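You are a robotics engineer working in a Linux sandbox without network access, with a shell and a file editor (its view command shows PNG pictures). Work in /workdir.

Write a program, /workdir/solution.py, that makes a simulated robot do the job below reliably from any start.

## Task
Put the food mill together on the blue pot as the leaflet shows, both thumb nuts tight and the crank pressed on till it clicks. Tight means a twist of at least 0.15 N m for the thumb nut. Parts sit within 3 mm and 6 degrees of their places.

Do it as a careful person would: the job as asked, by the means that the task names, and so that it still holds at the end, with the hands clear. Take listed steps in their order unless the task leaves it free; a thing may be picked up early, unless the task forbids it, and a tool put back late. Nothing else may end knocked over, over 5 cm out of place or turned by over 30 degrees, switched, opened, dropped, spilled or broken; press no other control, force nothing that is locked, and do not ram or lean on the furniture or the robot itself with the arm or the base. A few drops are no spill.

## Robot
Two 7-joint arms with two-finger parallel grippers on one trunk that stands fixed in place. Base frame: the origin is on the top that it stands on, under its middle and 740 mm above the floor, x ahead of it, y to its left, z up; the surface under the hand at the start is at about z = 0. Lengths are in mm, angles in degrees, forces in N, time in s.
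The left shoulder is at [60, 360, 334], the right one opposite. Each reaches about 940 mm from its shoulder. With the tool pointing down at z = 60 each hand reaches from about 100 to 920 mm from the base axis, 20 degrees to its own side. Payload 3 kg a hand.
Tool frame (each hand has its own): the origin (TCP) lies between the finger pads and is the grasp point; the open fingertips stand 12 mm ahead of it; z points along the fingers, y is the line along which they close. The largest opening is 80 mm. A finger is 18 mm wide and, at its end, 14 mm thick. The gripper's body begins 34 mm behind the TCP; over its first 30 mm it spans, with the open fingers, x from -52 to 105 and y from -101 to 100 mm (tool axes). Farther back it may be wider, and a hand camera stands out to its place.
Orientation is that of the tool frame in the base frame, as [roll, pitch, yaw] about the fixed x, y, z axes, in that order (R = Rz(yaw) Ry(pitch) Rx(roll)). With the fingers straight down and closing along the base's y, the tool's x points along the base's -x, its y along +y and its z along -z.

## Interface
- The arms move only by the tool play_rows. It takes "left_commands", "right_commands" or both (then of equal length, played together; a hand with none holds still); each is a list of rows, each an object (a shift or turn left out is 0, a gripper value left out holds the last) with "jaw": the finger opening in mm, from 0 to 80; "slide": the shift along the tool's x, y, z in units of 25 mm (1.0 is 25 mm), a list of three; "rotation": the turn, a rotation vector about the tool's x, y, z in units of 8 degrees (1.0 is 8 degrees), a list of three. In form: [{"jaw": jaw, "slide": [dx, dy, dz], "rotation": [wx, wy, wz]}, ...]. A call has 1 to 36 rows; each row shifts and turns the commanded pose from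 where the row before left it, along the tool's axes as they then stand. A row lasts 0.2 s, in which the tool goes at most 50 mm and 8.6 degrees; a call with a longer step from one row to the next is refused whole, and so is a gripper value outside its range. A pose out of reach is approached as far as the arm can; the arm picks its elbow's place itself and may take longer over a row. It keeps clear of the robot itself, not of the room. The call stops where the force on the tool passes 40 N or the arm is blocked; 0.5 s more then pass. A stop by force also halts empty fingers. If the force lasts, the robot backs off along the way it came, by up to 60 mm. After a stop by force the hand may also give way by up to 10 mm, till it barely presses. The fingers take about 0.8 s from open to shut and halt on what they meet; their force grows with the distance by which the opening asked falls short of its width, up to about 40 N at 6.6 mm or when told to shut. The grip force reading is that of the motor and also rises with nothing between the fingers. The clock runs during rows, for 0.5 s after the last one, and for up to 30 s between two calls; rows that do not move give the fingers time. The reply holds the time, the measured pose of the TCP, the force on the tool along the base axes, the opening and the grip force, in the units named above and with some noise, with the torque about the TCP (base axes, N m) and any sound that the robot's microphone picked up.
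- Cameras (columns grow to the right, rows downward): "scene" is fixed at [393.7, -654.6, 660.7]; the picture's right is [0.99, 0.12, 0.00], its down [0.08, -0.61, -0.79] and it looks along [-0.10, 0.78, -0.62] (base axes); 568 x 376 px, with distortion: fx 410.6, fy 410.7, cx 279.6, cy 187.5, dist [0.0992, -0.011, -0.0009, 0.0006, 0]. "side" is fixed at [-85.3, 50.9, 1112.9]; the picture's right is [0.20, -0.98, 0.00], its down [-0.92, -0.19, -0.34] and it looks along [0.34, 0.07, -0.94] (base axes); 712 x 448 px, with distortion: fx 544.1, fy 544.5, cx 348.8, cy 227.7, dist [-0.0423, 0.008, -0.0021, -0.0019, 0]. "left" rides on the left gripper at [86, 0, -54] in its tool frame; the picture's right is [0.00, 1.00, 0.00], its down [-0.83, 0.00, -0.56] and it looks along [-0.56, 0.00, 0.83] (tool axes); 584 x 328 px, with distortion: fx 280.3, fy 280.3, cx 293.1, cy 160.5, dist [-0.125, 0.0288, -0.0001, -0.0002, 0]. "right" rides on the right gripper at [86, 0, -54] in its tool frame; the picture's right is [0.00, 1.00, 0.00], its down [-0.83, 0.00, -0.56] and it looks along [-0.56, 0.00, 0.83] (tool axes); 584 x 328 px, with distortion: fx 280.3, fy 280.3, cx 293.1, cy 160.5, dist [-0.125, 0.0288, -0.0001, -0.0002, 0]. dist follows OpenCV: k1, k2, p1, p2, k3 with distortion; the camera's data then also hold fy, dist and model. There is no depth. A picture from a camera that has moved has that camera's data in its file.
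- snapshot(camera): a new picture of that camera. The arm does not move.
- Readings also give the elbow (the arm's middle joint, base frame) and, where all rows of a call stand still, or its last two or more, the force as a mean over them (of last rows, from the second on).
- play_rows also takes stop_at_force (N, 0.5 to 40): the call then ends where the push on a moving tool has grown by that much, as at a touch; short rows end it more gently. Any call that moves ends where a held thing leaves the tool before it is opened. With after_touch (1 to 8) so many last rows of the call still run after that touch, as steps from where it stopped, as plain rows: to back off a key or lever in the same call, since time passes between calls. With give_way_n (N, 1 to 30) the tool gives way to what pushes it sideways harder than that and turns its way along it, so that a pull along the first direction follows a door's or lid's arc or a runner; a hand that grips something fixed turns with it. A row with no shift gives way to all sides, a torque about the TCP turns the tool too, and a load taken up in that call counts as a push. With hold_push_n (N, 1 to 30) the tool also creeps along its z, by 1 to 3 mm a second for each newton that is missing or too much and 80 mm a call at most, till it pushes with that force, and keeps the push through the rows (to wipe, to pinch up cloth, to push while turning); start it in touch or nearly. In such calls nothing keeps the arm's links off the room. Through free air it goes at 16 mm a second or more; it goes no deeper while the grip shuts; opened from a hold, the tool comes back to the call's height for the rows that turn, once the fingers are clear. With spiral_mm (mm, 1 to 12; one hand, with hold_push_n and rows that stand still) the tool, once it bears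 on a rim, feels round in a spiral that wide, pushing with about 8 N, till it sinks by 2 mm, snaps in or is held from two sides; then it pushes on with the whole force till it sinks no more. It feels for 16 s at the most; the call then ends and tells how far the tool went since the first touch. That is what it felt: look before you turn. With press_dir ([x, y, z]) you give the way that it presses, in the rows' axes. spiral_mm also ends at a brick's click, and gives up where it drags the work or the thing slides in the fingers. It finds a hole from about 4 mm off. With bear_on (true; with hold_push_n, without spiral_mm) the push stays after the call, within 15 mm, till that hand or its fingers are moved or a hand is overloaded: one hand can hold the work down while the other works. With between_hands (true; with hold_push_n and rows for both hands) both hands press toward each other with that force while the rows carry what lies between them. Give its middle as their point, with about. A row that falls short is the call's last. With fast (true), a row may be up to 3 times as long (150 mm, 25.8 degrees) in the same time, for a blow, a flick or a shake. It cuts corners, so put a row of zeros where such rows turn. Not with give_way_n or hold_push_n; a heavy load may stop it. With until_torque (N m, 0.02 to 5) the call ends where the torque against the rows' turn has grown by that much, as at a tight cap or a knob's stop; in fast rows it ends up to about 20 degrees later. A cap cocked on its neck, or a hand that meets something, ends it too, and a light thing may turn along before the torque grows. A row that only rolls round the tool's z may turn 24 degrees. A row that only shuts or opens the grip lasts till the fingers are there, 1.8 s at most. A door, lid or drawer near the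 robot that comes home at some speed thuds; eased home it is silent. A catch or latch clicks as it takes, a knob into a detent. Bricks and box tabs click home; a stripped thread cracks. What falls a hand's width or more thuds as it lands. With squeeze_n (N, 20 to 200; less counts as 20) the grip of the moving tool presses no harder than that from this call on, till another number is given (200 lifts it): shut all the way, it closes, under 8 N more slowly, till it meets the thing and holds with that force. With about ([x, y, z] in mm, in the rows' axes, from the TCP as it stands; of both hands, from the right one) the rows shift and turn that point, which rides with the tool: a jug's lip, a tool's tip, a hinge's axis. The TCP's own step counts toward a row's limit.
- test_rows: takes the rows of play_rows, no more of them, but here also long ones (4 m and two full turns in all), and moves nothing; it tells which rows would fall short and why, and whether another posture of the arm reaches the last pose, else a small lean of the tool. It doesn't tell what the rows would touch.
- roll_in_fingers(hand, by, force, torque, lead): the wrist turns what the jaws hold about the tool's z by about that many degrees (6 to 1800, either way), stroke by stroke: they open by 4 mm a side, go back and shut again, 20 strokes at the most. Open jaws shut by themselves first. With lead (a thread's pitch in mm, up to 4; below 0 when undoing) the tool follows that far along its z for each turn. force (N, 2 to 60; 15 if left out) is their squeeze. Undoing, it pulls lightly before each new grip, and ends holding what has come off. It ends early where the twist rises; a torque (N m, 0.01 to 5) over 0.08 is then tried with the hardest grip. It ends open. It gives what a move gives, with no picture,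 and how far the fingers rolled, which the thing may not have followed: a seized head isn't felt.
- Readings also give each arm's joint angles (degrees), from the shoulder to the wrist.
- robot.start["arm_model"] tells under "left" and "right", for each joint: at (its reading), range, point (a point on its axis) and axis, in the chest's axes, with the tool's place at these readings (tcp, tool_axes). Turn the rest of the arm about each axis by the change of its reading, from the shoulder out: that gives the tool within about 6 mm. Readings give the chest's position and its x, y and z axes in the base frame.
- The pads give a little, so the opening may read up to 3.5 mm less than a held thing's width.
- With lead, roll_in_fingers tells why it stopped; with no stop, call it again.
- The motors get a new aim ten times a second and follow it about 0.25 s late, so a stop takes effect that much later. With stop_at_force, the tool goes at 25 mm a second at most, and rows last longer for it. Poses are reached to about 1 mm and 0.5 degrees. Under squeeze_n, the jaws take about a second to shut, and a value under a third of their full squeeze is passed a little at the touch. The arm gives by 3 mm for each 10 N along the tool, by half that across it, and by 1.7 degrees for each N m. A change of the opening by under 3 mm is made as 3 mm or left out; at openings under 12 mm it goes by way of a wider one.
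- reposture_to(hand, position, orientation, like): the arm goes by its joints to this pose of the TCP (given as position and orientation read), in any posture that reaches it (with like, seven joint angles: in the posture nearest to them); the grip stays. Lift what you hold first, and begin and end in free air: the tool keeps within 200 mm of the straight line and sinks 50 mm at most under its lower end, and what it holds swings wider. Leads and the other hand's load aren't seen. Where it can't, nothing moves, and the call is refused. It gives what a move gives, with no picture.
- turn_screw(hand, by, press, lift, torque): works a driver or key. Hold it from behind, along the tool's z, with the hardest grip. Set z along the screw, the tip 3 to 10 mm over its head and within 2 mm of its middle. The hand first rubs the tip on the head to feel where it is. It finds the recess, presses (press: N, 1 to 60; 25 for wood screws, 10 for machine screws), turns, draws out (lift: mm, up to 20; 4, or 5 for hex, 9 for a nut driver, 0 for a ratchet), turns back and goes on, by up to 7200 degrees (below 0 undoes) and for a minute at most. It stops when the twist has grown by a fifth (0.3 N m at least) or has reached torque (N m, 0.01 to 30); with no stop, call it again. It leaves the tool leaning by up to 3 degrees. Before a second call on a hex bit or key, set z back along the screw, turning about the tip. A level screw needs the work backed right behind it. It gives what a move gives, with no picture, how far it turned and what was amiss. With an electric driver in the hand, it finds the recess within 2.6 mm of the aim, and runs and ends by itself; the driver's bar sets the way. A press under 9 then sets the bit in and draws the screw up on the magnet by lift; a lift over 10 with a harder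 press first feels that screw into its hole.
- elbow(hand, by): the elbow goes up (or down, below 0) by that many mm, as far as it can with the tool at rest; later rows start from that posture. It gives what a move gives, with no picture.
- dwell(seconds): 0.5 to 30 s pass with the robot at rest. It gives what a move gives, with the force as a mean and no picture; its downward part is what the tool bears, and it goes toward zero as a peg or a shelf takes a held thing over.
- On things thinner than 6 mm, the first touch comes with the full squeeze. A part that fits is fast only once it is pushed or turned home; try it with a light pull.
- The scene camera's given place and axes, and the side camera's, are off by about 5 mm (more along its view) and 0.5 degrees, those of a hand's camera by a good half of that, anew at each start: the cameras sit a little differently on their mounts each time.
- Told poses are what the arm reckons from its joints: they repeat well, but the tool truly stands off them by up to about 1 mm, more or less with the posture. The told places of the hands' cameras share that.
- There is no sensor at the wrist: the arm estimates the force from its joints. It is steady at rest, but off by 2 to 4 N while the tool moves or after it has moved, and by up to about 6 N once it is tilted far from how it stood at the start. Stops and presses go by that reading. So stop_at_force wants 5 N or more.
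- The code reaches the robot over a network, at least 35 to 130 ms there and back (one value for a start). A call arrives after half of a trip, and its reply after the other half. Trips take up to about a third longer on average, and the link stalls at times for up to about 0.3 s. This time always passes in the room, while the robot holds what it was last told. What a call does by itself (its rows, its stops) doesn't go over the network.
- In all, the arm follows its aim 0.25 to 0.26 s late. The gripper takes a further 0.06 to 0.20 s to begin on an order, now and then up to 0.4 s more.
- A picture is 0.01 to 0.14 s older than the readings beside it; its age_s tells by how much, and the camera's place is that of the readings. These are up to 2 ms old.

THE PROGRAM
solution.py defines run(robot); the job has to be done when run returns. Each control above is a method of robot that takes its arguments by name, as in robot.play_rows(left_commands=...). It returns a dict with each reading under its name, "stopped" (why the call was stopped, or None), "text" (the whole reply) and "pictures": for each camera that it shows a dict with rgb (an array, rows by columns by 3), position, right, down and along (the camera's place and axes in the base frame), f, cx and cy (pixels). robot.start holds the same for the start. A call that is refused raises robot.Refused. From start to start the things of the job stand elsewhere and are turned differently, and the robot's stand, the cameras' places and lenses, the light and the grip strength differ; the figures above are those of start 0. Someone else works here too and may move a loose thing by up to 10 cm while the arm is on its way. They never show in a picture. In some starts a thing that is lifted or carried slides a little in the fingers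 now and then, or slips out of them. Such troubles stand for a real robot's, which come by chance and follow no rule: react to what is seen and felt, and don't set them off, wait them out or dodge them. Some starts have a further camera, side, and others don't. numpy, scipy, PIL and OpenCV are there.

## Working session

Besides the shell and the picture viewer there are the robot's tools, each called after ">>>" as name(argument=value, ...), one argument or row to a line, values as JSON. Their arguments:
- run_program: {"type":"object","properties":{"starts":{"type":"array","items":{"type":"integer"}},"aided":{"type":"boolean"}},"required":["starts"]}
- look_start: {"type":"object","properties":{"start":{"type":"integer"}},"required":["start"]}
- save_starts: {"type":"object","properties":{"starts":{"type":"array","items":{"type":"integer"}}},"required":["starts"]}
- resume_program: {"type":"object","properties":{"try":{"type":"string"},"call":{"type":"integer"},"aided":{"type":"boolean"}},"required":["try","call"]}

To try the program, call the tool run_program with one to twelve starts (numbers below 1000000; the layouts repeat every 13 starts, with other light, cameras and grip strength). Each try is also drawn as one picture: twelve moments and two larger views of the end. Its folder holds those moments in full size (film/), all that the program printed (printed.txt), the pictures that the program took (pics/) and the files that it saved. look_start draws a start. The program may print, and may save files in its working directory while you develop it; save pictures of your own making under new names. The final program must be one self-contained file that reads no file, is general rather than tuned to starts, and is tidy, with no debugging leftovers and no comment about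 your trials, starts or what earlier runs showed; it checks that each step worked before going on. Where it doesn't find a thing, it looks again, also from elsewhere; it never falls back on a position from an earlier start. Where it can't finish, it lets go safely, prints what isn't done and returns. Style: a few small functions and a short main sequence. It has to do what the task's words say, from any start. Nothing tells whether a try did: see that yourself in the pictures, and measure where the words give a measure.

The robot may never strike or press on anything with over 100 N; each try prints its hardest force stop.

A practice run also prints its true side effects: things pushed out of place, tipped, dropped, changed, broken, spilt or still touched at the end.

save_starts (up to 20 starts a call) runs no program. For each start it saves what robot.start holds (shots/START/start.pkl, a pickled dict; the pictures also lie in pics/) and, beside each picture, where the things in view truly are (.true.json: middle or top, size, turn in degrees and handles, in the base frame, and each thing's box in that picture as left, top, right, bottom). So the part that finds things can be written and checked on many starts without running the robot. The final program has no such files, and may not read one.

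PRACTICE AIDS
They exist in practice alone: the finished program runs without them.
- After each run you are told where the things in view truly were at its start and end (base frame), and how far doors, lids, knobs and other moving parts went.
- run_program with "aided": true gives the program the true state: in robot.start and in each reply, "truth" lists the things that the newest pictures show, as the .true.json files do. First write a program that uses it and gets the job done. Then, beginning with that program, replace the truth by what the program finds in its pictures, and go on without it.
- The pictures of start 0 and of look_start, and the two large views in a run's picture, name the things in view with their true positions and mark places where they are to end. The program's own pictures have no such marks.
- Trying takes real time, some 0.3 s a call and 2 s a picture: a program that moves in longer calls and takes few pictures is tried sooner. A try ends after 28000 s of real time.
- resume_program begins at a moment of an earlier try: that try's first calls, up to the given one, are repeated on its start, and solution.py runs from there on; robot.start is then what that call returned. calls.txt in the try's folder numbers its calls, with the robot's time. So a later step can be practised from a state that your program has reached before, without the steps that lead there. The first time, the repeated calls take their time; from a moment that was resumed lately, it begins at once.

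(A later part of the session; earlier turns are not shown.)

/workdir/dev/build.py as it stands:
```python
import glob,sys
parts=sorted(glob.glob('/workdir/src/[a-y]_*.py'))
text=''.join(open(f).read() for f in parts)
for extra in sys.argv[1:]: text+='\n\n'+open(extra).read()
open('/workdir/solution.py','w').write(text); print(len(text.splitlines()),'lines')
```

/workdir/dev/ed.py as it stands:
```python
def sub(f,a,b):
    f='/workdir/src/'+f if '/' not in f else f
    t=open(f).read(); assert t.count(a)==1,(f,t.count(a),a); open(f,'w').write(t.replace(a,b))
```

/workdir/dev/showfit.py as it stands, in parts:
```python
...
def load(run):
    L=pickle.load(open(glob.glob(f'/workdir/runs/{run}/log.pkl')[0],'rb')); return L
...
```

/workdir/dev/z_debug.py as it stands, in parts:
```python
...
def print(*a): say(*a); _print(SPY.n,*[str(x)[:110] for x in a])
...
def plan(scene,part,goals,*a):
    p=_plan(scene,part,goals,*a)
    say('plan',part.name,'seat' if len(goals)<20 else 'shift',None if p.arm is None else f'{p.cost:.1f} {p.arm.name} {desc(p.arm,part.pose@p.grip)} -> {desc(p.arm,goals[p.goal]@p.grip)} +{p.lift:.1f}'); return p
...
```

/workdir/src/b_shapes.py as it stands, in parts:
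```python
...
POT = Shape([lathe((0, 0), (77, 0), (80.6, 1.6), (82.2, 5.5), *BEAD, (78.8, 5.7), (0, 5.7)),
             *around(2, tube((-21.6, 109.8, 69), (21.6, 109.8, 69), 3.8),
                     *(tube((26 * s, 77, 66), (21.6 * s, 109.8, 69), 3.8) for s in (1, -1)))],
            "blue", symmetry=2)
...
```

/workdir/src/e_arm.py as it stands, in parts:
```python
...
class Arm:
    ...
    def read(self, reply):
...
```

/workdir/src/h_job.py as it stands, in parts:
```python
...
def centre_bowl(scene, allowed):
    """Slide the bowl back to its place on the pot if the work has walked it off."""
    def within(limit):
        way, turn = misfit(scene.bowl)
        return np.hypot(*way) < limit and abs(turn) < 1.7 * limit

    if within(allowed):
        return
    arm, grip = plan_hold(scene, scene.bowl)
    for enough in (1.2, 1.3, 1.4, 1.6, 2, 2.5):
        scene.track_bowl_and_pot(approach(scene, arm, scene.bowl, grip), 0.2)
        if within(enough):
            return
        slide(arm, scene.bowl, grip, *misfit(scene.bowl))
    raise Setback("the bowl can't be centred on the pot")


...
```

```bash
cd /workdir && cat > dev/t64.py <<'E'
import numpy as np
# start: pot(x,y,yaw) bowl(x,y,yaw) disc spacer bar(x,y,yaw) nut nut crank(x,y,yaw)
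D={200:[(473,-47,-92),(473,-46,-91),(474,-47),(474,-46),(474,-47,89),(472,-144),(475,52),(475,-16,88)],
201:[(524,20,20),(526,20,19),(526,20),(525,19),(525,20,19),(433,-13),(618,52),(555,29,19)],
202:[(204,197,-83),(203,198,-83),(204,197),(204,196),(203,197,-83),(215,100),(192,295),(208,166,-82)],
203:[(357,-197,-1),(357,-198,-1),(358,-199),(357,-198),(358,-198,-1),(259,-196),(455,-200),(326,-198,179)],
204:[(505,-18,3),(505,-17,-178),(506,-18),(504,-18),(505,-18,2),(603,-14),(407,-20),(474,-19,-179)],
205:[(318,-279,2),(319,-280,-178),(319,-280),(319,-280),(318,-280,2),(221,-284),(417,-276),(349,-279,2)],
206:[(281,173,-76),(280,173,-76),(281,173),(281,173),(280,173,-76),(257,268),(304,78),(288,143,-77)],
207:[(266,187,-90),(266,187,90),(266,187),(266,187),(265,187,-91),(266,285),(265,89),(265,156,-91)],
208:[(183,148,-98),(184,147,83),(184,148),(184,148),(183,147,-97),(196,245),(171,50),(188,178,82)],
209:[(405,168,-77),(405,168,-78),(405,167),(405,167),(405,168,-78),(426,73),(384,264),(412,138,-78)],
210:[(468,1,175),(468,1,-6),(468,1),(469,1),(467,0,-6),(566,-9),(371,11),(498,-2,-6)],
211:[(621,83,173),(620,83,-8),(619,83),(618,83),(619,84,172),(523,98),(717,69),(588,88,172)]}
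def u(a): return np.array([np.cos(np.radians(a)),np.sin(np.radians(a))])
def w(a): return (a+90)%180-90
def errs(ref,parts):
    c=np.array(ref[:2],float); bowl,disc,sp,bar,n1,n2,cr=parts
    d=lambda p:np.hypot(*(np.array(p[:2])-c))
    nut=lambda p:min(np.hypot(*(np.array(p)-c-s*98*u(ref[2]))) for s in(1,-1))
    hub=np.array(cr[:2])-30.4*u(cr[2])
    return np.round([d(bowl),d(disc),d(sp),d(bar),nut(n1),nut(n2),d(hub)],1),[w(p[2]-ref[2]) for p in(bowl,bar,cr)]
if __name__=='__main__':
  for k,v in D.items(): print(k,'pot',*errs(v[0],v[1:]),'| bowl',*errs(v[1],v[1:]))
E
python dev/t64.py; grep -h -A12 "STEP 12" runs/050_start8[4-9]/log.txt | cut -c1-150 | head -90
```

```text
200 pot [1.  1.  1.4 1.  2.6 1.8 1.1] [1, 1, 0] | bowl [0.  1.4 1.  1.4 0.7 0.3 1. ] [0, 0, -1]
201 pot [2.  2.  1.4 1.  1.2 2.4 2.4] [-1, -1, -1] | bowl [0.  0.  1.4 1.  1.1 0.7 0.9] [0, 0, 0]
202 pot [1.4 0.  1.  1.  1.  0.7 0.9] [0, 0, 1] | bowl [0.  1.4 2.2 1.  0.7 1.  2. ] [0, 0, 1]
203 pot [1.  2.2 1.  1.4 0.7 1.3 1.6] [0, 0, 0] | bowl [0.  1.4 0.  1.  0.3 0.3 0.8] [0, 0, 0]
204 pot [1.  1.  1.  0.  1.1 3.1 0.8] [-1, -1, -2] | bowl [0.  1.4 1.4 1.  0.4 0.4 1.6] [0, 0, -1]
205 pot [1.4 1.4 1.4 1.  1.8 1.1 1.2] [0, 0, 0] | bowl [0.  0.  0.  1.  0.6 0.6 0.4] [0, 0, 0]
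206 pot [1.  0.  0.  1.  0.3 0.7 0.4] [0, 0, -1] | bowl [0.  1.  1.  0.  0.7 0.3 1.2] [0, 0, -1]
207 pot [0.  0.  0.  1.  0.  1.  0.8] [0, -1, -1] | bowl [0.  0.  0.  1.  0.  1.  0.8] [0, -1, -1]
208 pot [1.4 1.  1.  1.  0.6 1.9 0.8] [1, 1, 0] | bowl [0.  1.  1.  1.  0.7 1.1 0.9] [0, 0, -1]
209 pot [0.  1.  1.  0.  1.2 1.2 0.7] [-1, -1, -1] | bowl [0.  1.  1.  0.  1.1 0.6 0.7] [0, 0, 0]
210 pot [0.  0.  1.  1.4 1.5 1.6 0.3] [-1, -1, -1] | bowl [0.  0.  1.  1.4 0.6 0.5 0.3] [0, 0, 0]
211 pot [1.  2.  3.  2.2 3.1 2.4 3. ] [-1, -1, -1] | bowl [0.  1.  2.  1.4 1.4 0.4 2. ] [0, 0, 0]
[749 1479s] STEP 12 centre_bowl 0 [('bowl', 523.0, 21.0, 108.0, 15.0), (' pot', 524.0, 20.0, 45.0, 20.0)]
[749 1479s] plan bowl seat 0.5 left (r558 z125 s8 l-0) -> (r558 z125 s8 l-0) +0.0
[754 1518s]     fit#147 BARRED_BOWL 0.70 d [0.5 0.4 0. ] [-0.2  0.1 -0.5] at [523.5  20.6  60. ] tilt 0.2
[758 1522s]     fit#148 BARRED_BOWL 0.67 d [ 0.1  0.1 -0.3] [-0.2 -0.1  0. ] at [523.5  20.7  59.7] tilt 0.2
[758 1522s]     fit#149 BARRED_BOWL 0.68 d [ 0.  -0.1 -0.2] [-0.2 -0.   0. ] at [523.6  20.6  59.8] tilt 0.2
[758 1522s]     fit#150 BARRED_BOWL 0.68 d [-0.   0.  -0.2] [-0.2 -0.  -0. ] at [523.6  20.6  59.8] tilt 0.2
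[758 1522s]     fit#151 POT 0.80 d [0.5 0.6 0.6] [-0.3 -0.3 -0. ] at [525.2  19.7   0.6] tilt 0.4
[759 1526s]   feel False left [ 0.9 -0.9 -0.7] F [1.7, 0.1, 0.8]
[760 1527s]   shut 2.0
[761 1529s]   feel False left [-0.3 -1.3 -0.3] F [6.4, 0.3, 0.9]
[771 1540s]     fit#152 BARRED_BOWL 0.73 d [-0.5 -0.7  0.2] [-0.3 -0.  -0.8] at [524.4  19.3  60.2] tilt 0.3
[775 1544s]     fit#153 BARRED_BOWL 0.64 d [-0.1  0.5  0. ] [-0.2 -0.   0.1] at [524.2  19.8  60. ] tilt 0.2
[775 1544s]     fit#154 BARRED_BOWL 0.67 d [ 0.1 -0.1  0.1] [-0.2 -0.1 -0. ] at [524.3  19.6  60.1] tilt 0.2
--
[921 1768s] STEP 12 centre_bowl 0 [('bowl', 205.0, 196.0, 108.0, -89.0), (' pot', 204.0, 197.0, 45.0, -83.0)]
[921 1768s] plan bowl seat 0.5 right (r553 z125 s-11 l0) -> (r553 z125 s-11 l0) +0.0
[926 1802s]     fit#172 BARRED_BOWL 0.68 d [-0.2  0.4  0.1] [-0.   0.  -0.1] at [204.6 195.7  60.1] tilt 0.0
[930 1806s]     fit#173 BARRED_BOWL 0.64 d [0.2 0.1 0. ] [ 0.  -0.1 -0.1] at [204.8 195.8  60. ] tilt 0.1
[930 1806s]     fit#174 BARRED_BOWL 0.66 d [-0.1  0.   0. ] [ 0.  -0.1  0. ] at [204.8 195.8  60. ] tilt 0.1
[930 1806s]     fit#175 BARRED_BOWL 0.66 d [-0.  0.  0.] [ 0.  -0.1 -0. ] at [204.8 195.8  60. ] tilt 0.1
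[930 1806s]     fit#176 POT 0.82 d [-0.6  0.3  0.5] [ 0.  -0.  -0.2] at [203.6 197.3   0.5] tilt 0.0
[931 1810s]   feel False left [-0.2 -0.5  0.2] F [-1.7, 1.4, -0.2]
[932 1812s]   shut 2.0
[933 1814s]   feel False left [-1.  -0.1 -0.1] F [-0.6, -0.9, 2.6]
[943 1826s]     fit#177 BARRED_BOWL 0.71 d [0.4 0.7 0.2] [ 0.  -0.  -1.1] at [204.  198.   60.2] tilt 0.1
[947 1830s]     fit#178 BARRED_BOWL 0.65 d [-0.  -0.3 -0. ] [ 0.  -0.2  0.4] at [204.  197.7  60. ] tilt 0.2
[947 1830s]     fit#179 BARRED_BOWL 0.67 d [-0.   0.2  0. ] [ 0.1 -0.1 -0.4] at [204.  197.9  60. ] tilt 0.1
--
[811 1657s] STEP 12 centre_bowl 0 [('bowl', 356.0, -196.0, 108.0, -6.0), (' pot', 357.0, -197.0, 45.0, -1.0)]
[811 1657s] plan bowl seat 0.5 left (r604 z126 s14 l0) -> (r604 z126 s14 l0) +0.0
[816 1698s]     fit#157 BARRED_BOWL 0.73 d [ 0.1 -3.3 -0.2] [-0.2  0.5 -1. ] at [ 355.9 -196.8   59.8] tilt 0.5
[820 1702s]     fit#158 BARRED_BOWL 0.65 d [ 0.6  0.4 -0. ] [-0.3 -0.1  1. ] at [ 356.5 -196.5   60. ] tilt 0.3
[820 1702s]     fit#159 BARRED_BOWL 0.69 d [-0.2 -0.  -0. ] [-0.3 -0.1 -0.1] at [ 356.4 -196.5   60. ] tilt 0.3
[820 1702s]     fit#160 BARRED_BOWL 0.69 d [-0.  0. -0.] [-0.3 -0.1 -0. ] at [ 356.4 -196.5   60. ] tilt 0.3
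[820 1702s]     fit#161 POT 0.74 d [ 0.7 -2.2  0.3] [-0.   0.1 -0.4] at [ 357.4 -198.     0.3] tilt 0.1
[821 1706s]   feel False left [-0.1  0.5  0.5] F [-1.2, -1.1, -0.3]
[822 1708s]   shut 1.9
[823 1709s]   feel False left [ 0.1 -1.3 -0.3] F [2.1, 1.4, 1.5]
[833 1722s]     fit#162 BARRED_BOWL 0.75 d [0.  0.3 1.1] [-0.1  0.1 -1.1] at [ 357.6 -197.7   61.1] tilt 0.1
[837 1726s]     fit#163 BARRED_BOWL 0.65 d [0.6 0.3 0.2] [-0.2 -0.1  0.4] at [ 358.1 -197.4   60.2] tilt 0.2
[837 1726s]     fit#164 BARRED_BOWL 0.61 d [-0.1 -0.4  0.3] [-0.3 -0.2 -0.1] at [ 358.1 -197.8   60.3] tilt 0.4
--
[927 1714s] STEP 12 centre_bowl 0 [('bowl', 505.0, -20.0, 108.0, 177.0), (' pot', 505.0, -18.0, 45.0, 3.0)]
[927 1714s] plan bowl seat 0.5 left (r587 z125 s-5 l0) -> (r587 z125 s-5 l0) +0.0
[932 1754s]     fit#167 BARRED_BOWL 0.69 d [ 0.3  1.3 -0.2] [ 0.2  0.3 -0.4] at [505.  -18.9  59.8] tilt 0.4
[936 1758s]     fit#168 BARRED_BOWL 0.64 d [ 0.4 -0.4 -0.4] [ 0.1 -0.   0.6] at [505.5 -19.3  59.6] tilt 0.1
[936 1758s]     fit#169 BARRED_BOWL 0.66 d [-0.1 -0.  -0.4] [ 0.1  0.2 -0.5] at [505.3 -19.3  59.6] tilt 0.2
[936 1758s]     fit#170 BARRED_BOWL 0.66 d [-0.  -0.  -0.4] [0.1 0.2 0. ] at [505.3 -19.3  59.6] tilt 0.2
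[936 1758s]     fit#171 POT 0.81 d [0.8 1.2 0.1] [-0.1 -0.2 -0. ] at [505.1 -17.9   0.1] tilt 0.2
[937 1762s]   feel False left [ 0.2 -0.6 -0.3] F [4.4, 1.6, 2.0]
[938 1764s]   shut 2.1
[939 1766s]   feel False left [-0.7 -0.8 -0.2] F [4.5, 0.1, 5.6]
[949 1778s]     fit#172 BARRED_BOWL 0.67 d [-1.   0.9 -0.1] [ 0.2  0.3 -1.1] at [504.  -17.   59.9] tilt 0.3
[953 1781s]     fit#173 BARRED_BOWL 0.60 d [ 0.1 -0.5 -0.3] [ 0.1  0.3 -0.1] at [504.1 -17.5  59.7] tilt 0.3
[953 1781s]     fit#174 BARRED_BOWL 0.63 d [-0.   0.2 -0.3] [0.1 0.3 0. ] at [504.1 -17.3  59.7] tilt 0.3
--
[828 1631s] STEP 12 centre_bowl 0 [('bowl', 318.0, -281.0, 108.0, 175.0), (' pot', 318.0, -279.0, 45.0, 2.0)]
[828 1631s] plan bowl seat 0.6 left (r659 z124 s21 l-0) -> (r659 z124 s21 l-0) +0.0
[833 1672s]     fit#207 BARRED_BOWL 0.77 d [-0.8  1.5  0.4] [ 0.1  0.1 -0.1] at [ 317.6 -281.2   60.4] tilt 0.1
[835 1674s]     fit#208 BARRED_BOWL 0.65 d [ 0.1 -0.6  0.2] [-0.3  0.   0. ] at [ 317.7 -281.8   60.2] tilt 0.3
[835 1674s]     fit#209 BARRED_BOWL 0.70 d [-0.   0.1  0.2] [-0.2  0.   0. ] at [ 317.7 -281.7   60.2] tilt 0.2
[835 1674s]     fit#210 BARRED_BOWL 0.70 d [ 0.  -0.   0.2] [-0.2  0.   0. ] at [ 317.7 -281.7   60.2] tilt 0.2
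[835 1674s]     fit#211 POT 0.76 d [-0.6 -0.1  0.9] [-0.3 -0.2  0.1] at [ 317.7 -280.2    0.9] tilt 0.3
[836 1679s]   feel False left [-0.8 -0.2 -0.8] F [-1.0, 0.9, 0.3]
[837 1680s]   shut 2.1
[838 1683s]   feel False left [-0.6 -1.  -0.4] F [0.9, 0.1, 0.0]
[848 1696s]     fit#212 BARRED_BOWL 0.77 d [-1.   1.3  0.3] [ 0.2  0.  -1.3] at [ 316.5 -278.6   60.3] tilt 0.2
[852 1700s]     fit#213 BARRED_BOWL 0.66 d [ 0.1 -1.2 -0.2] [-0.2 -0.2  0.5] at [ 316.7 -279.8   59.8] tilt 0.3
[852 1700s]     fit#214 BARRED_BOWL 0.71 d [-0.1  0.5 -0. ] [-0.1 -0.1 -0.6] at [ 316.6 -279.2   60. ] tilt 0.1
--
[745 1499s] STEP 12 centre_bowl 0 [('bowl', 283.0, 173.0, 108.0, -82.0), (' pot', 281.0, 172.0, 45.0, -76.0)]
[745 1499s] plan bowl seat 0.5 left (r370 z124 s-80 l-0) -> (r370 z124 s-80 l-0) +0.0
[750 1539s]     fit#175 BARRED_BOWL 0.68 d [ 1.2 -0.3 -0.2] [ 0.1 -0.5 -0.2] at [284.4 173.1  59.8] tilt 0.5
[753 1542s]     fit#176 BARRED_BOWL 0.63 d [-0.7  0.2 -0.2] [-0.  -0.4  0.3] at [283.7 173.2  59.8] tilt 0.4
[753 1542s]     fit#177 BARRED_BOWL 0.64 d [ 0.5  0.1 -0.1] [ 0.2 -0.5 -0.4] at [284.2 173.3  59.9] tilt 0.5
[753 1542s]     fit#178 BARRED_BOWL 0.64 d [ 0.  -0.  -0.1] [ 0.2 -0.5  0. ] at [284.2 173.3  59.9] tilt 0.5
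[753 1542s]     fit#179 POT 0.75 d [0.3 0.  0.1] [ 0.2 -0.2  0.2] at [281.8 172.8   0.1] tilt 0.3
[754 1546s]   feel False left [0.1 0.7 1. ] F [-0.1, -1.6, 2.2]
[755 1548s]   shut 2.1
[756 1550s]   feel False left [-1.5 -0.3  0.1] F [0.4, -1.6, 3.4]
[766 1561s]     fit#180 BARRED_BOWL 0.67 d [ 0.9 -1.4 -0. ] [ 0.1 -0.5  0.1] at [282.4 171.2  60. ] tilt 0.5
[770 1565s]     fit#181 BARRED_BOWL 0.60 d [-0.5 -0.3 -0.2] [-0.3 -0.4  0.7] at [282.  171.   59.8] tilt 0.5
[770 1565s]     fit#182 BARRED_BOWL 0.63 d [ 0.3  0.3 -0. ] [ 0.  -0.5 -0.7] at [282.3 171.3  60. ] tilt 0.5
```

```bash
cd /workdir && python - <<'E'
import glob,json,collections
N=collections.defaultdict(set)
for f in glob.glob('shots/*/pics/*.true.json')+glob.glob('runs/*/pics/*.true.json')[:3000]:
    for t in json.load(open(f))['things']:
        N[t['name']].add((tuple(t['centre']),tuple(t.get('size',[]))))
for k,v in N.items(): print(k,len(v), sorted(v) if len(v)<16 and 'scrap' in k else '')
E
du -sh runs; df -h /workdir | tail -1; cat dev/rand.py; tail -3 v/ra.txt
```

```text
enamel pot 13 
mill bowl 14 
sieve disc 13 
mill paddle 13 
spacer sleeve 14 
cross bar 13 
thumb nut 27 
mill crank 14 
leaflet 11 
bar rest 13 
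11G	runs
/dev/vda        252G   12G   70G  15% /
exec(open('/workdir/dev/fake.py').read().split("if __name__")[0])
def shuffled(seed):
    rng=np.random.default_rng(seed); sc=fake_scene(seed%13)
    small=[sc.disc,sc.crank,sc.paddle,*sc.nuts,sc.spacer]; big=[sc.pot,sc.bowl,sc.bar]
    spots=np.array([t.pose[:2,3] for t in [*small,sc.bar]]); old={t:t.pose for t in big+small}
    for t in big+small: t.put(None)
    sc.bar_rest.put(None)
    for t in big+small:
        tree=cKDTree(sc.points(t)[:,:2])
        for k in range(3000):
            if t in big: xy=old[t][:2,3]+rng.uniform(-35,35,2); yaw=rng.uniform(-15,15) if t is sc.bar else rng.uniform(0,360)
            else: xy=spots[rng.integers(len(spots))]+rng.uniform(-90,90,2); yaw=rng.uniform(0,360)
            P=frame(*xy,0,yaw)@frame(*-old[t][:2,3])@old[t]
            foot=min(np.linalg.norm(xy-a.foot[:2]) for a in sc.arms); pts=apply(P,t.shape.points)[:,:2]
            if tree.query(pts)[0].min()>25 and (t in big or 160<foot<720) and np.linalg.norm(xy)>130 and sc.table[cells_of(pts)].all(): break
        else: P=old[t]
        t.put(P)
        if t is sc.bar: sc.bar_rest.put(raised(P,-14))
    return sc
if __name__=='__main__':
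    for n in range(int(sys.argv[1]),int(sys.argv[2])): print('layout',n,n%13); play_job(shuffled(n))
    (overhead carry) crank
    (overhead carry) crank
layout 24 11
```

View /workdir/runs/051_start205/film.png

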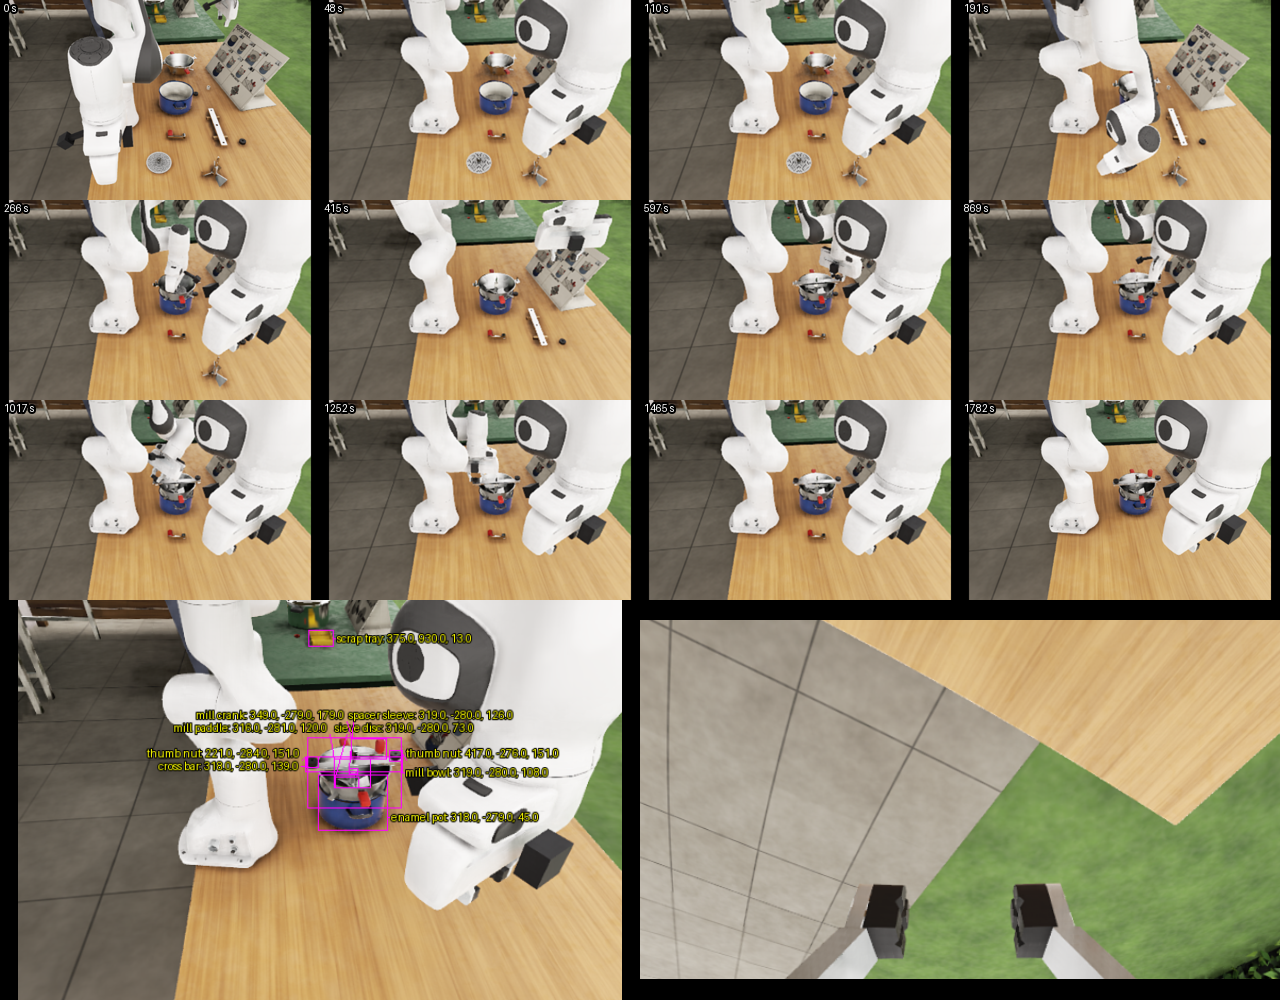

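```bash
cd /workdir && python - <<'E'
import glob,pickle,collections
N=collections.defaultdict(set)
for f in sorted(glob.glob('runs/04[046]_*/log.pkl')):
    L=pickle.load(open(f,'rb')); n=int(f.split('start')[1].split('/')[0])
    for p in L['pics']:
        for t in p['truth']:
            if t['name'] not in ('enamel pot','mill bowl','sieve disc','mill paddle','spacer sleeve','cross bar','thumb nut','mill crank','leaflet','bar rest'):
                N[t['name']].add((n%13,tuple(t['centre']),tuple(t.get('size',[]))))
for k,v in N.items(): print(k,sorted(v))
E
```

```text
scrap tray [(8, (375.0, 930.0, 13.0), (130.0, 100.0, 26.0)), (10, (375.0, 930.0, 13.0), (130.0, 100.0, 26.0))]
```

```bash
cd /workdir && export OMP_NUM_THREADS=1; ls runs/051_start205/pics | head -20; python - <<'E'
import pickle,numpy as np
T=pickle.load(open('v/tables.pkl','rb'))
for n in sorted(T):
    c=np.argwhere(T[n])*4+(-200,-1000); print(n,c.min(0),c.max(0))
E
cat dev/mont.py
```

```text
000_left.json
000_left.png
000_right.json
000_right.png
000_scene.json
000_scene.png
000_side.json
000_side.png
022_left.json
022_left.png
024_left.json
024_left.png
026_left.json
026_left.png
029_left.json
029_left.png
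031_left.json
031_left.png
033_left.json
033_left.png
0 [ -44 -480] [848 816]
1 [ -48 -480] [848 816]
2 [ -36 -616] [844 672]
3 [ -76 -448] [1156  448]
4 [ -72 -448] [1156  448]
5 [ -48 -716] [844 576]
6 [ -44 -620] [844 672]
7 [ -48 -480] [848 820]
9 [ -44 -716] [844 572]
10 [ -48 -876] [848 416]
11 [ -48 -476] [848 816]
12 [ -48 -476] [848 816]
import sys,glob
from PIL import Image, ImageDraw
def mont(files,out,cols=2,scale=1.0,rot=False,crop=None):
    ims=[]
    for f in files:
        im=Image.open(f).convert('RGB')
        if crop: im=im.crop(crop)
        if rot: im=im.rotate(180)
        im=im.resize((int(im.width*scale),int(im.height*scale)),Image.LANCZOS)
        ImageDraw.Draw(im).text((3,3),f.split('/')[-1],fill=(255,255,0)); ims.append(im)
    w=max(i.width for i in ims);h=max(i.height for i in ims)
    M=Image.new('RGB',(w*cols,h*((len(ims)+cols-1)//cols)))
    for i,im in enumerate(ims): M.paste(im,((i%cols)*w,(i//cols)*h))
    M.save(out)
if __name__=='__main__':
    import argparse
    a=argparse.ArgumentParser(); a.add_argument('files',nargs='+'); a.add_argument('-o',default='/workdir/v/m.png'); a.add_argument('-c',type=int,default=2); a.add_argument('-s',type=float,default=1); a.add_argument('-r',action='store_true'); a.add_argument('--crop',type=int,nargs=4)
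    a=a.parse_args(); mont(a.files,a.o,a.c,a.s,a.r,a.crop)
```

```bash
cd /workdir && ls runs/051_start205/pics/*.png | sed -n 1,14p; python dev/mont.py runs/051_start205/pics/000_scene.png runs/051_start205/pics/000_side.png $(ls runs/051_start205/pics/*_left.png | sed -n 2,3p) $(ls runs/051_start205/pics/*_left.png | sed -n 8,9p) -c 2
```

```text
runs/051_start205/pics/000_left.png
runs/051_start205/pics/000_right.png
runs/051_start205/pics/000_scene.png
runs/051_start205/pics/000_side.png
runs/051_start205/pics/022_left.png
runs/051_start205/pics/024_left.png
runs/051_start205/pics/026_left.png
runs/051_start205/pics/029_left.png
runs/051_start205/pics/031_left.png
runs/051_start205/pics/033_left.png
runs/051_start205/pics/036_left.png
runs/051_start205/pics/038_left.png
runs/051_start205/pics/047_right.png
runs/051_start205/pics/050_right.png
```

View /workdir/v/m.png

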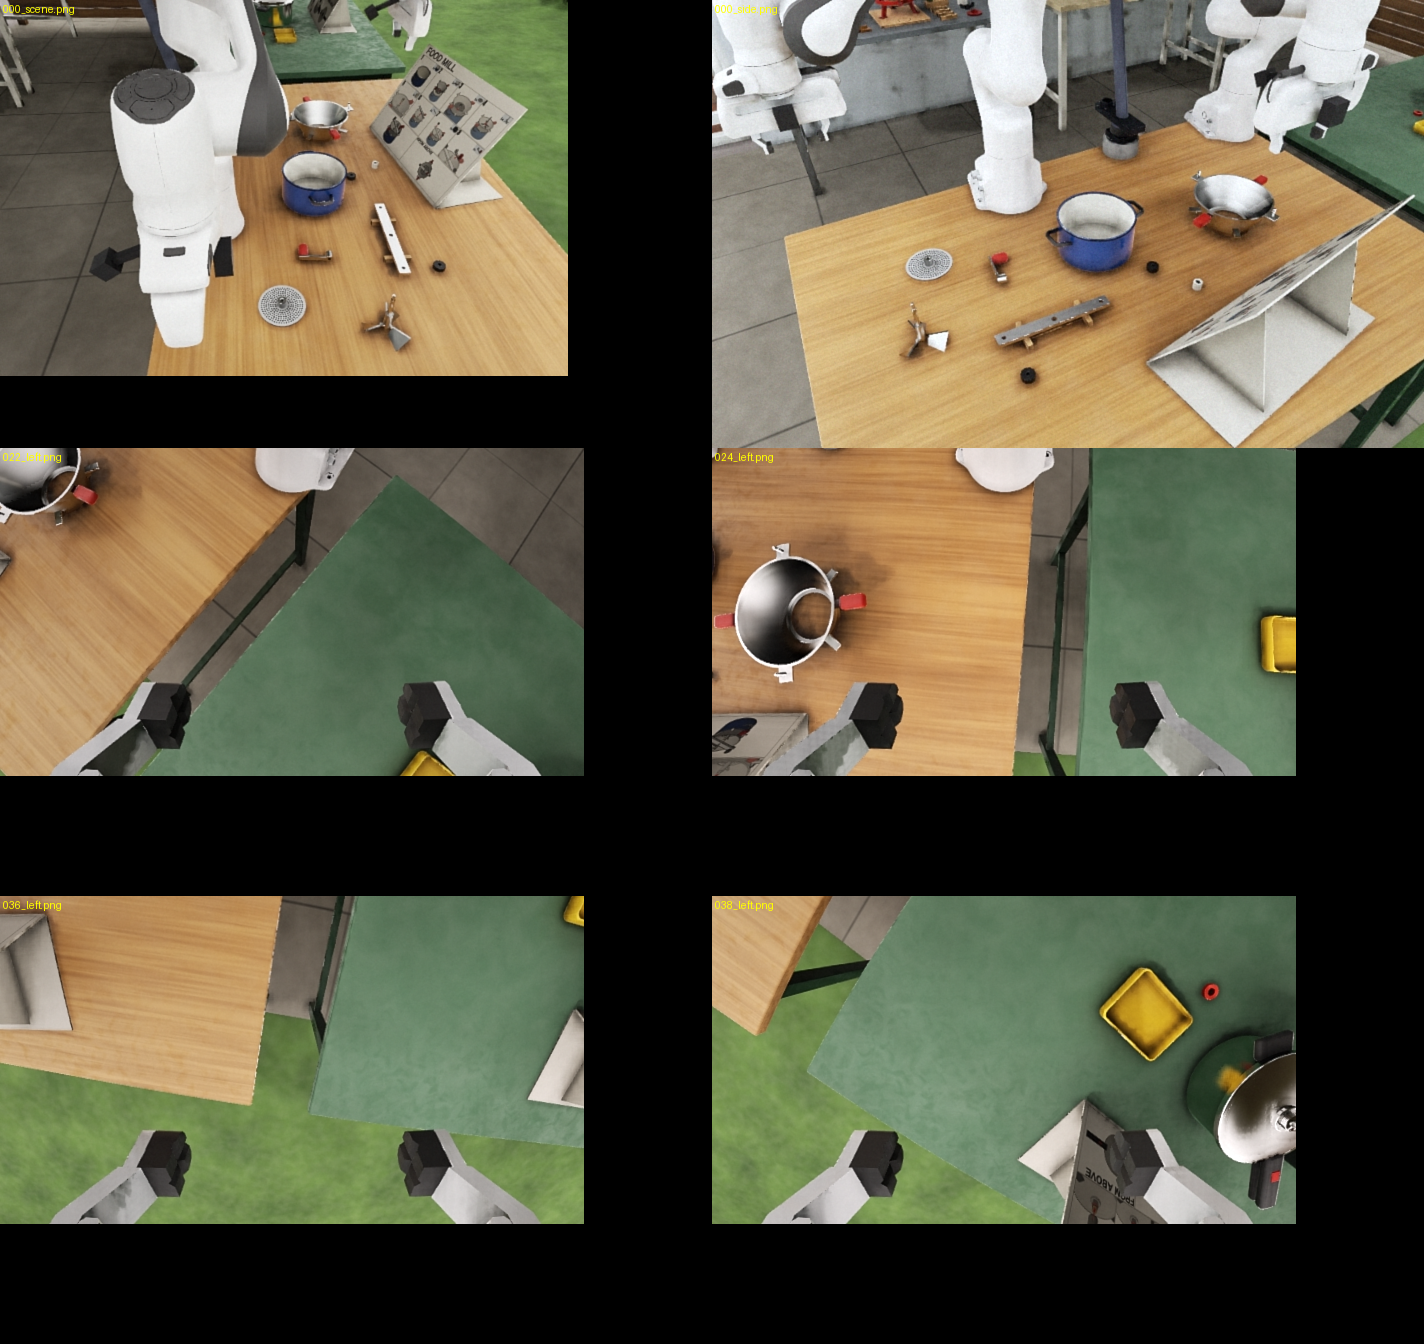

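```bash
cd /workdir && cat > dev/t65.py <<'E'
import glob,re,sys,collections
out=[];lifts=collections.Counter();dur=collections.defaultdict(list)
for f in sorted(glob.glob('runs/0[4-9][0-9]_*/log.txt')):
    L=open(f).read().split('\n'); shut=None; plan=''
    for i,l in enumerate(L):
        m=re.match(r'\[(\d+) (\d+)s\] (.*)',l)
        if not m: continue
        n,t,r=int(m[1]),int(m[2]),m[3].strip()
        if r.startswith('plan'): plan=r
        if r.startswith('shut'): shut=(n,t,r)
        if 'slipped' in r:
            nm=r.split('the ')[1].split(' slip')[0]
            after=next((x for x in L[i:] if 'search' in x and nm.split()[-1].upper() in x),'')
            out.append((nm,n-shut[0],t-shut[1],f[5:-8],shut[2],plan.split()[-11:-10],plan[-62:],after.split('search')[-1][-40:]))
for o in sorted(out): print(o[0],*o[1:5],o[6],'|',o[7])
E
python dev/t65.py | cut -c1-175
```

```text
bowl 1 1 046_start65 shut 2.1  bowl seat 1.1 left (r362 z65 s-142 l0) -> (r325 z125 s-77 l0) |  BOWL [364.4 453.7   0. ] yaw 76 tilt 0
bowl 2 5 044_start58 shut 2.0  bowl seat 0.2 right (r583 z65 s-56 l0) -> (r666 z125 s-58 l0) |  BOWL None
bowl 2 6 048_start81 shut 2.0  seat 0.7 left (r828 z65 s-105 l0) -> (r582 z125 s-30 l0) +0.0 |  BOWL [774.7  35.9   6.1] yaw 155 tilt 8
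crank 1 1 040_start36 shut 20.3 nk shift 15.0 left (r340 z19 s-94 l-31) -> (r338 z31 s-89 l60) | RANK [359.6  98.3  10.8] yaw 137 tilt 91
crank 1 1 040_start37 shut 17.3 rank seat 3.0 right (r482 z17 s168 l-0) -> (r576 z180 s174 l0) | ANK [ 521.1 -219.1   -1.2] yaw 27 tilt 0
crank 1 1 042_start50 shut 20.9 shift 28.1 right (r206 z19 s-129 l-31) -> (r349 z31 s-102 l60) | K [ 282.5 -261.7    9.6] yaw 173 tilt 91
crank 1 1 044_start58 shut 20.5  shift 19.8 left (r500 z19 s-189 l-31) -> (r477 z31 s-142 l60) | CRANK [545.6 380.8   9.6] yaw 92 tilt 91
crank 1 1 045_start9 shut 4.4 nk shift 55.7 right (r812 z17 s157 l13) -> (r625 z17 s167 l13) | ANK [436.9 376.8   9.6] yaw -153 tilt 91
crank 1 1 050_start86 shut 20.5 t 10.8 left (r524 z19 s-163 l-31) -> (r481 z31 s-145 l60) +0.0 | ANK [489.6 124.8   9.6] yaw -105 tilt 91
crank 1 2 040_start37 shut 17.3 an crank seat 3.0 right (r480 z18 s-2 l0) -> (r577 z180 s0 l0) | ANK [ 521.  -218.9   -1.3] yaw 35 tilt 0
crank 1 2 041_start27 shut 21.3 n crank shift 9.9 right (r566 z27 s73 l0) -> (r565 z27 s73 l0) | RANK [602.4 -95.5   9.6] yaw 137 tilt 91
crank 1 2 042_start50 shut 16.9 an crank seat 2.2 right (r481 z18 s88 l0) -> (r577 z179 s6 l0) | NK [ 521.4 -222.8    0. ] yaw 141 tilt 0
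crank 1 2 044_start58 shut 20.5  shift 26.4 left (r521 z19 s-186 l-31) -> (r477 z31 s-142 l60) | CRANK [560.1 379.7   9.6] yaw 88 tilt 91
crank 1 2 046_start64 shut 20.5 ank shift 13.4 right (r443 z19 s98 l-31) -> (r396 z31 s11 l60) | NK [ 349.8 -113.1    9.6] yaw 43 tilt 91
crank 1 2 050_start86 shut 20.5 shift 9.4 right (r580 z19 s85 l-31) -> (r583 z31 s82 l60) +0.0 | ANK [477.7 126.9   9.6] yaw -107 tilt 91
crank 2 3 040_start36 shut 17.1 crank seat 4.5 left (r396 z18 s-55 l0) -> (r691 z177 s-119 l0) | CRANK [312.4 -24.5  10.2] yaw 99 tilt 91
crank 2 3 041_start35 shut 17.2  crank shift 13.4 right (r645 z18 s63 l0) -> (r645 z18 s63 l0) | NK [ 667.4 -358.4    9.6] yaw 63 tilt 91
crank 2 4 040_start35 shut 16.9 an crank shift 22.4 left (r345 z17 s1 l6) -> (r454 z17 s13 l6) | RANK [456.5 264.9  11.7] yaw 153 tilt 91
crank 2 5 046_start65 shut 17.1 rank seat 5.6 right (r367 z18 s53 l22) -> (r523 z179 s-53 l22) | CRANK [322.9  74.2   0. ] yaw -93 tilt 0
crank 2 5 048_start80 shut 17.1 shift 15.7 left (r436 z16 s12 l-1) -> (r520 z16 s-88 l-1) +0.1 | RANK [536.7 223.9   9.6] yaw -12 tilt 91
crank 2 6 040_start35 shut 16.9 nk shift 24.5 left (r358 z19 s-56 l-31) -> (r466 z22 s-47 l60) | RANK [413.6 439.1   9. ] yaw 103 tilt 91
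crank 2 8 048_start79 shut 20.3 ft 22.5 left (r619 z19 s-205 l-31) -> (r635 z31 s-93 l60) +0.0 | K [ 494.9 -150.3    9.6] yaw 130 tilt 91
crank 2 9 050_start92 shut 20.4 ft 22.4 left (r619 z19 s-205 l-31) -> (r636 z31 s-93 l60) +0.0 | NK [ 581.6 -144.3    9.6] yaw 48 tilt 91
crank 3 5 046_start65 shut 20.3  shift 10.3 left (r396 z19 s-163 l-31) -> (r569 z31 s-126 l60) | RANK [473.6 -81.2   9.6] yaw 160 tilt 91
crank 3 8 050_start86 shut 20.5 ft 25.5 right (r612 z19 s120 l-31) -> (r591 z31 s132 l60) +0.0 | ANK [453.4 165.4   9.6] yaw -103 tilt 91
crank 3 9 041_start37 shut 20.4  shift 29.3 right (r208 z19 s-130 l-31) -> (r508 z31 s-63 l60) | K [ 413.9 -222.4    9.6] yaw 113 tilt 91
crank 3 9 042_start43 shut 20.7  shift 25.3 right (r598 z19 s156 l-31) -> (r489 z31 s-113 l60) | ANK [312.4  86.7   9.6] yaw -140 tilt 91
crank 3 10 040_start37 shut 20.7 shift 28.7 right (r207 z18 s-130 l-31) -> (r349 z32 s-102 l60) | CRANK [299.9  -2.4   9.9] yaw 82 tilt 91
crank 4 5 041_start27 shut 16.9 crank shift 7.1 right (r582 z163 s-26 l0) -> (r582 z18 s18 l0) | RANK [624.  -45.4   9.6] yaw 173 tilt 91
crank 4 5 041_start36 shut 17.1 crank shift 9.5 left (r471 z162 s22 l-0) -> (r487 z17 s-16 l0) | RANK [516.  236.3   9.6] yaw -65 tilt 91
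crank 4 5 046_start65 shut 17.3 rank shift 8.0 left (r597 z16 s-65 l-1) -> (r668 z16 s-77 l-1) | K [ 410.3 -207.1    9.6] yaw 152 tilt 91
crank 4 6 041_start35 shut 16.9 crank shift 13.4 left (r646 z163 s-17 l0) -> (r645 z18 s27 l0) | ANK [748.1 448.7   9.6] yaw -177 tilt 91
crank 4 7 041_start27 shut 21.3 ank shift 7.5 left (r700 z171 s-38 l0) -> (r753 z28 s-123 l-1) | NK [ 518.8 -112.6    9.6] yaw -1 tilt 91
crank 4 8 050_start87 shut 17.2  shift 15.1 left (r362 z17 s-57 l6) -> (r468 z17 s-80 l6) +0.0 | RANK [522.9 255.    9.6] yaw 174 tilt 91
crank 4 12 050_start86 shut 17.0 k shift 9.4 right (r381 z16 s117 l1) -> (r658 z16 s-6 l1) +0.1 |  [ 489.4 -109.     9.6] yaw -148 tilt 91
crank 4 15 042_start51 shut 20.5 ank shift 10.2 left (r450 z379 s-70 l-0) -> (r593 z21 s-35 l1) | RANK [545.5  23.8   9.6] yaw 179 tilt 91
cross bar 1 1 050_start92 shut 23.8 r seat 3.1 left (r572 z26 s-26 l0) -> (r394 z147 s-49 l0) +0.0 |  BAR [416.7 -88.5  14. ] yaw 102 tilt 0
cross bar 1 1 050_start92 shut 23.8 ar seat 1.7 right (r448 z26 s63 l0) -> (r631 z147 s46 l0) +0.0 |  BAR [416.  -88.1  14. ] yaw 102 tilt 0
cross bar 1 2 046_start64 shut 23.8 oss bar seat 2.0 right (r547 z26 s64 l0) -> (r584 z147 s22 l0) |  BAR [534.1 -83.3  14. ] yaw 96 tilt 0
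cross bar 2 5 044_start58 shut 23.8 ss bar seat 1.7 right (r689 z26 s11 l0) -> (r600 z147 s-20 l0) |  BAR [435.  161.1   0. ] yaw 49 tilt 0
cross bar 5 11 045_start0 shut 23.4 s bar shift 15.9 left (r496 z26 s-52 l0) -> (r614 z15 s-75 l0) |  BAR [645.2 621.2   0. ] yaw 136 tilt 0
paddle 1 1 050_start93 shut 7.8 dle seat 1.2 left (r352 z82 s7 l15) -> (r544 z150 s6 l15) +0.0 | PADDLE [397.6 467.    0. ] yaw -0 tilt 0
paddle 1 2 042_start42 shut 8.1 le seat 8.7 right (r531 z82 s-118 l15) -> (r715 z149 s-67 l15) | ADDLE [ 88.1 184.3   0. ] yaw 109 tilt 0
paddle 1 2 042_start50 shut 7.9 n paddle seat 3.8 right (r370 z82 s-8 l8) -> (r576 z149 s7 l8) | DLE [ 422.1 -260.     0. ] yaw 39 tilt 0
paddle 2 3 040_start26 shut 8.0 dle seat 6.8 right (r326 z81 s-16 l30) -> (r522 z149 s-84 l30) | PADDLE [331.4 -96.8  -1.2] yaw 79 tilt 0
paddle 2 6 042_start42 shut 7.8 addle seat 7.0 right (r545 z82 s-18 l0) -> (r714 z150 s-27 l0) | PADDLE [171.5 139.2   0. ] yaw 10 tilt 0
sieve disc 2 3 046_start64 shut 17.2 e disc seat 3.0 right (r379 z23 s-15 l8) -> (r585 z86 s-28 l8) |  DISC [284.  -46.2   0. ] yaw -0 tilt 0
sieve disc 2 3 050_start87 shut 17.2 c seat 1.2 right (r758 z23 s122 l0) -> (r559 z86 s116 l0) +0.0 |  DISC [730.3  -7.1   0. ] yaw -0 tilt 0
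sieve disc 2 4 042_start41 shut 16.9 ieve disc seat 2.0 left (r583 z23 s74 l0) -> (r544 z86 s66 l0) |  DISC [628.4 220.9   0. ] yaw -0 tilt 0
spacer 1 2 050_start93 shut 17.2 cer seat 1.8 left (r633 z14 s33 l0) -> (r544 z133 s36 l0) +0.0 |  SPACER [693.3 323.1   0. ] yaw 0 tilt 0
spacer 2 6 047_start1 shut 17.0 ift 19.0 left (r702 z17 s-4 l-30) -> (r693 z11 s-92 l60) +12.0 | ACER [ 517.1 -175.3    0. ] yaw 0 tilt 0
thumb nut 2 4 048_start81 shut 24.8  seat 0.6 right (r561 z15 s140 l0) -> (r649 z164 s129 l0) +0.0 |  NUT [354.2 154.9   0. ] yaw -0 tilt 0
thumb nut 2 4 050_start85 shut 25.2 ut seat 3.5 right (r379 z14 s33 l0) -> (r484 z163 s23 l0) +0.0 |  NUT [350.1 -48.5   0. ] yaw -0 tilt 0
thumb nut 2 7 046_start69 shut 24.5 ut seat 3.8 right (r445 z17 s-47 l45) -> (r763 z167 s-110 l45) |  NUT [67.2 62.3  0. ] yaw -0 tilt 0
thumb nut 4 17 047_start34 shut 24.1 t 23.4 right (r494 z17 s220 l53) -> (r525 z16 s157 l-35) +12.0 |  NUT [531.4 -69.6   0. ] yaw -0 tilt 0
```

```bash
cd /workdir && cat > dev/t66.py <<'E'
import glob,re,sys,pickle,numpy as np
yaw=lambda p:np.degrees(np.arctan2(p[1,0],p[0,0])); w=lambda a:(a+90)%180-90
for f in sorted(glob.glob(f'runs/{sys.argv[1]}_*/log.txt')):
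    txt=open(f).read(); L=pickle.load(open(f[:-3]+'pkl','rb')); F=L['fits']
    for blk in re.split(r'\] STEP ',txt)[1:]:
        if not re.match(r'\d+ centre_bowl',blk): continue
        ns=[int(n) for n in re.findall(r'fit#(\d+) POT',blk)]
        if not ns: continue
        s=''
        for n in ns:
            b,p=F[n-1]['pose'],F[n]['pose']; d=(b-p)[:2,3]
            s+=f' [{d[0]:+.1f} {d[1]:+.1f} {w(yaw(b)-yaw(p)):+.1f}]'
        tr=L['pics'][-1]['truth']; T={t['name']:t for k in F[ns[-1]]['views'] for t in L['pics'][k]['truth']}
        nuts=[t['centre'] for k in F[ns[-1]]['views'][-1:] for t in L['pics'][k]['truth'] if t['name']=='thumb nut']
        B,P=T['mill bowl'],T['enamel pot']
        print(f[5:-8],blk[:2],s,'| true',np.subtract(B['centre'],P['centre'])[:2],w(B['yaw']-P['yaw']),'pot yaw err',round(w(yaw(p)-P['yaw']),1),'bowl yaw err',round(w(yaw(b)-B['yaw']),1))
E
python dev/t66.py 050; python dev/t66.py 048
```

```text
050_start84 12  [-1.6 +0.9 -5.3] [-0.9 -0.2 -0.7] | true [-1.  0.] -1.0 pot yaw err -0.5 bowl yaw err -0.2
050_start85 12  [+1.2 -1.5 -5.9] [+0.4 +0.4 -1.0] | true [0. 1.] -1.0 pot yaw err 0.0 bowl yaw err 0.0
050_start86 12  [-1.1 +1.5 -5.1] [+0.6 +1.0 -0.8] | true [0. 0.] -1.0 pot yaw err 0.0 bowl yaw err 0.2
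050_start87 12  [+0.2 -1.4 -5.8] [-1.0 +0.5 -1.1] | true [-1.  0.] -1.0 pot yaw err -0.1 bowl yaw err -0.2
050_start88 12  [-0.0 -1.5 -7.9] [-1.5 +1.1 -1.7] [-0.3 +0.1 -0.7] | true [ 0. -1.] 0.0 pot yaw err 0.6 bowl yaw err -0.1
050_start89 12  [+2.4 +0.5 -6.0] [+1.1 -1.1 -0.2] [+0.1 +0.3 -0.3] | true [-1.  0.] 0.0 pot yaw err 0.5 bowl yaw err 0.2
050_start90 12  [-1.6 +0.6 -6.3] [+1.2 +0.5 -0.4] | true [0. 0.] 0.0 pot yaw err 0.2 bowl yaw err -0.2
050_start91 12  [+2.6 -1.2 -6.3] [+0.8 -0.6 +0.8] | true [0. 0.] 1.0 pot yaw err 0.4 bowl yaw err 0.2
050_start92 12  [-1.9 +0.0 -5.4] [+1.0 -0.4 +0.9] | true [ 1. -1.] 1.0 pot yaw err -0.0 bowl yaw err -0.1
050_start93 12  [+0.1 +2.4 -4.7] [-0.6 -0.2 -1.4] | true [0. 0.] -1.0 pot yaw err 0.0 bowl yaw err -0.4
050_start94 12  [+0.1 +1.2 -8.9] [+0.6 -1.7 -6.9] [+0.0 +0.6 -1.0] | true [0. 1.] 0.0 pot yaw err 0.1 bowl yaw err -0.9
050_start95 12  [-2.8 -0.4 -5.8] [-0.9 +1.2 +1.3] | true [0. 1.] 1.0 pot yaw err 0.6 bowl yaw err 0.9
048_start76 11  [+2.8 -0.0 -8.0] [-0.0 +0.2 -0.4] | true [-1.  0.] 0.0 pot yaw err 0.1 bowl yaw err -0.2
048_start77 11  [-0.3 +1.6 -4.6] [+0.5 +0.8 -0.4] | true [0. 0.] 0.0 pot yaw err 0.5 bowl yaw err 0.0
048_start78 11  [+2.1 -1.3 -9.8] [+0.7 -0.0 +0.6] | true [0. 0.] 0.0 pot yaw err -0.3 bowl yaw err 0.2
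048_start78 14  [+0.2 -0.2 +0.3] | true [0. 0.] 0.0 pot yaw err -0.4 bowl yaw err -0.1
048_start79 11  [-1.8 -0.1 -6.7] [+1.1 -0.3 +0.4] | true [ 1. -1.] 0.0 pot yaw err -0.2 bowl yaw err 0.2
048_start80 11  [-0.4 +1.7 -7.7] [+1.3 +0.1 -0.8] [+0.3 -1.1 -0.8] [+0.6 +0.5 -0.5] | true [1. 1.] 0.0 pot yaw err 0.4 bowl yaw err -0.1
048_start80 14  [+0.9 +0.7 -0.6] [+1.6 +0.1 -1.1] [+1.1 -0.1 -1.2] | true [1. 1.] 0.0 pot yaw err 0.5 bowl yaw err -0.7
048_start81 11  [+0.8 +0.7 -5.8] [+0.7 +0.0 -0.3] | true [1. 1.] 0.0 pot yaw err 0.4 bowl yaw err 0.0
048_start82 11  [-1.5 -0.5 -3.9] [+0.2 -0.1 -0.2] | true [0. 0.] -4.0 pot yaw err -3.5 bowl yaw err 0.3
048_start83 11  [+1.3 -0.1 -7.7] [-0.7 +0.2 +0.3] | true [0. 0.] 1.0 pot yaw err 0.5 bowl yaw err -0.2
```

```bash
cd /workdir && cat > /tmp/e.py <<'E'
exec(open('dev/ed.py').read())
f='src/h_job.py'
sub(f,'return np.hypot(*way) < limit and abs(turn) < 1.7 * limit','return np.hypot(*way) < limit and abs(turn) < limit')
sub(f,'for enough in (1.2, 1.3, 1.4, 1.6, 2, 2.5):','for enough in (0.8, 0.8, 1, 1.3, 1.8, 2.5):')
E
python /tmp/e.py; python dev/build.py dev/z_debug.py
```

```text
1646 lines
```

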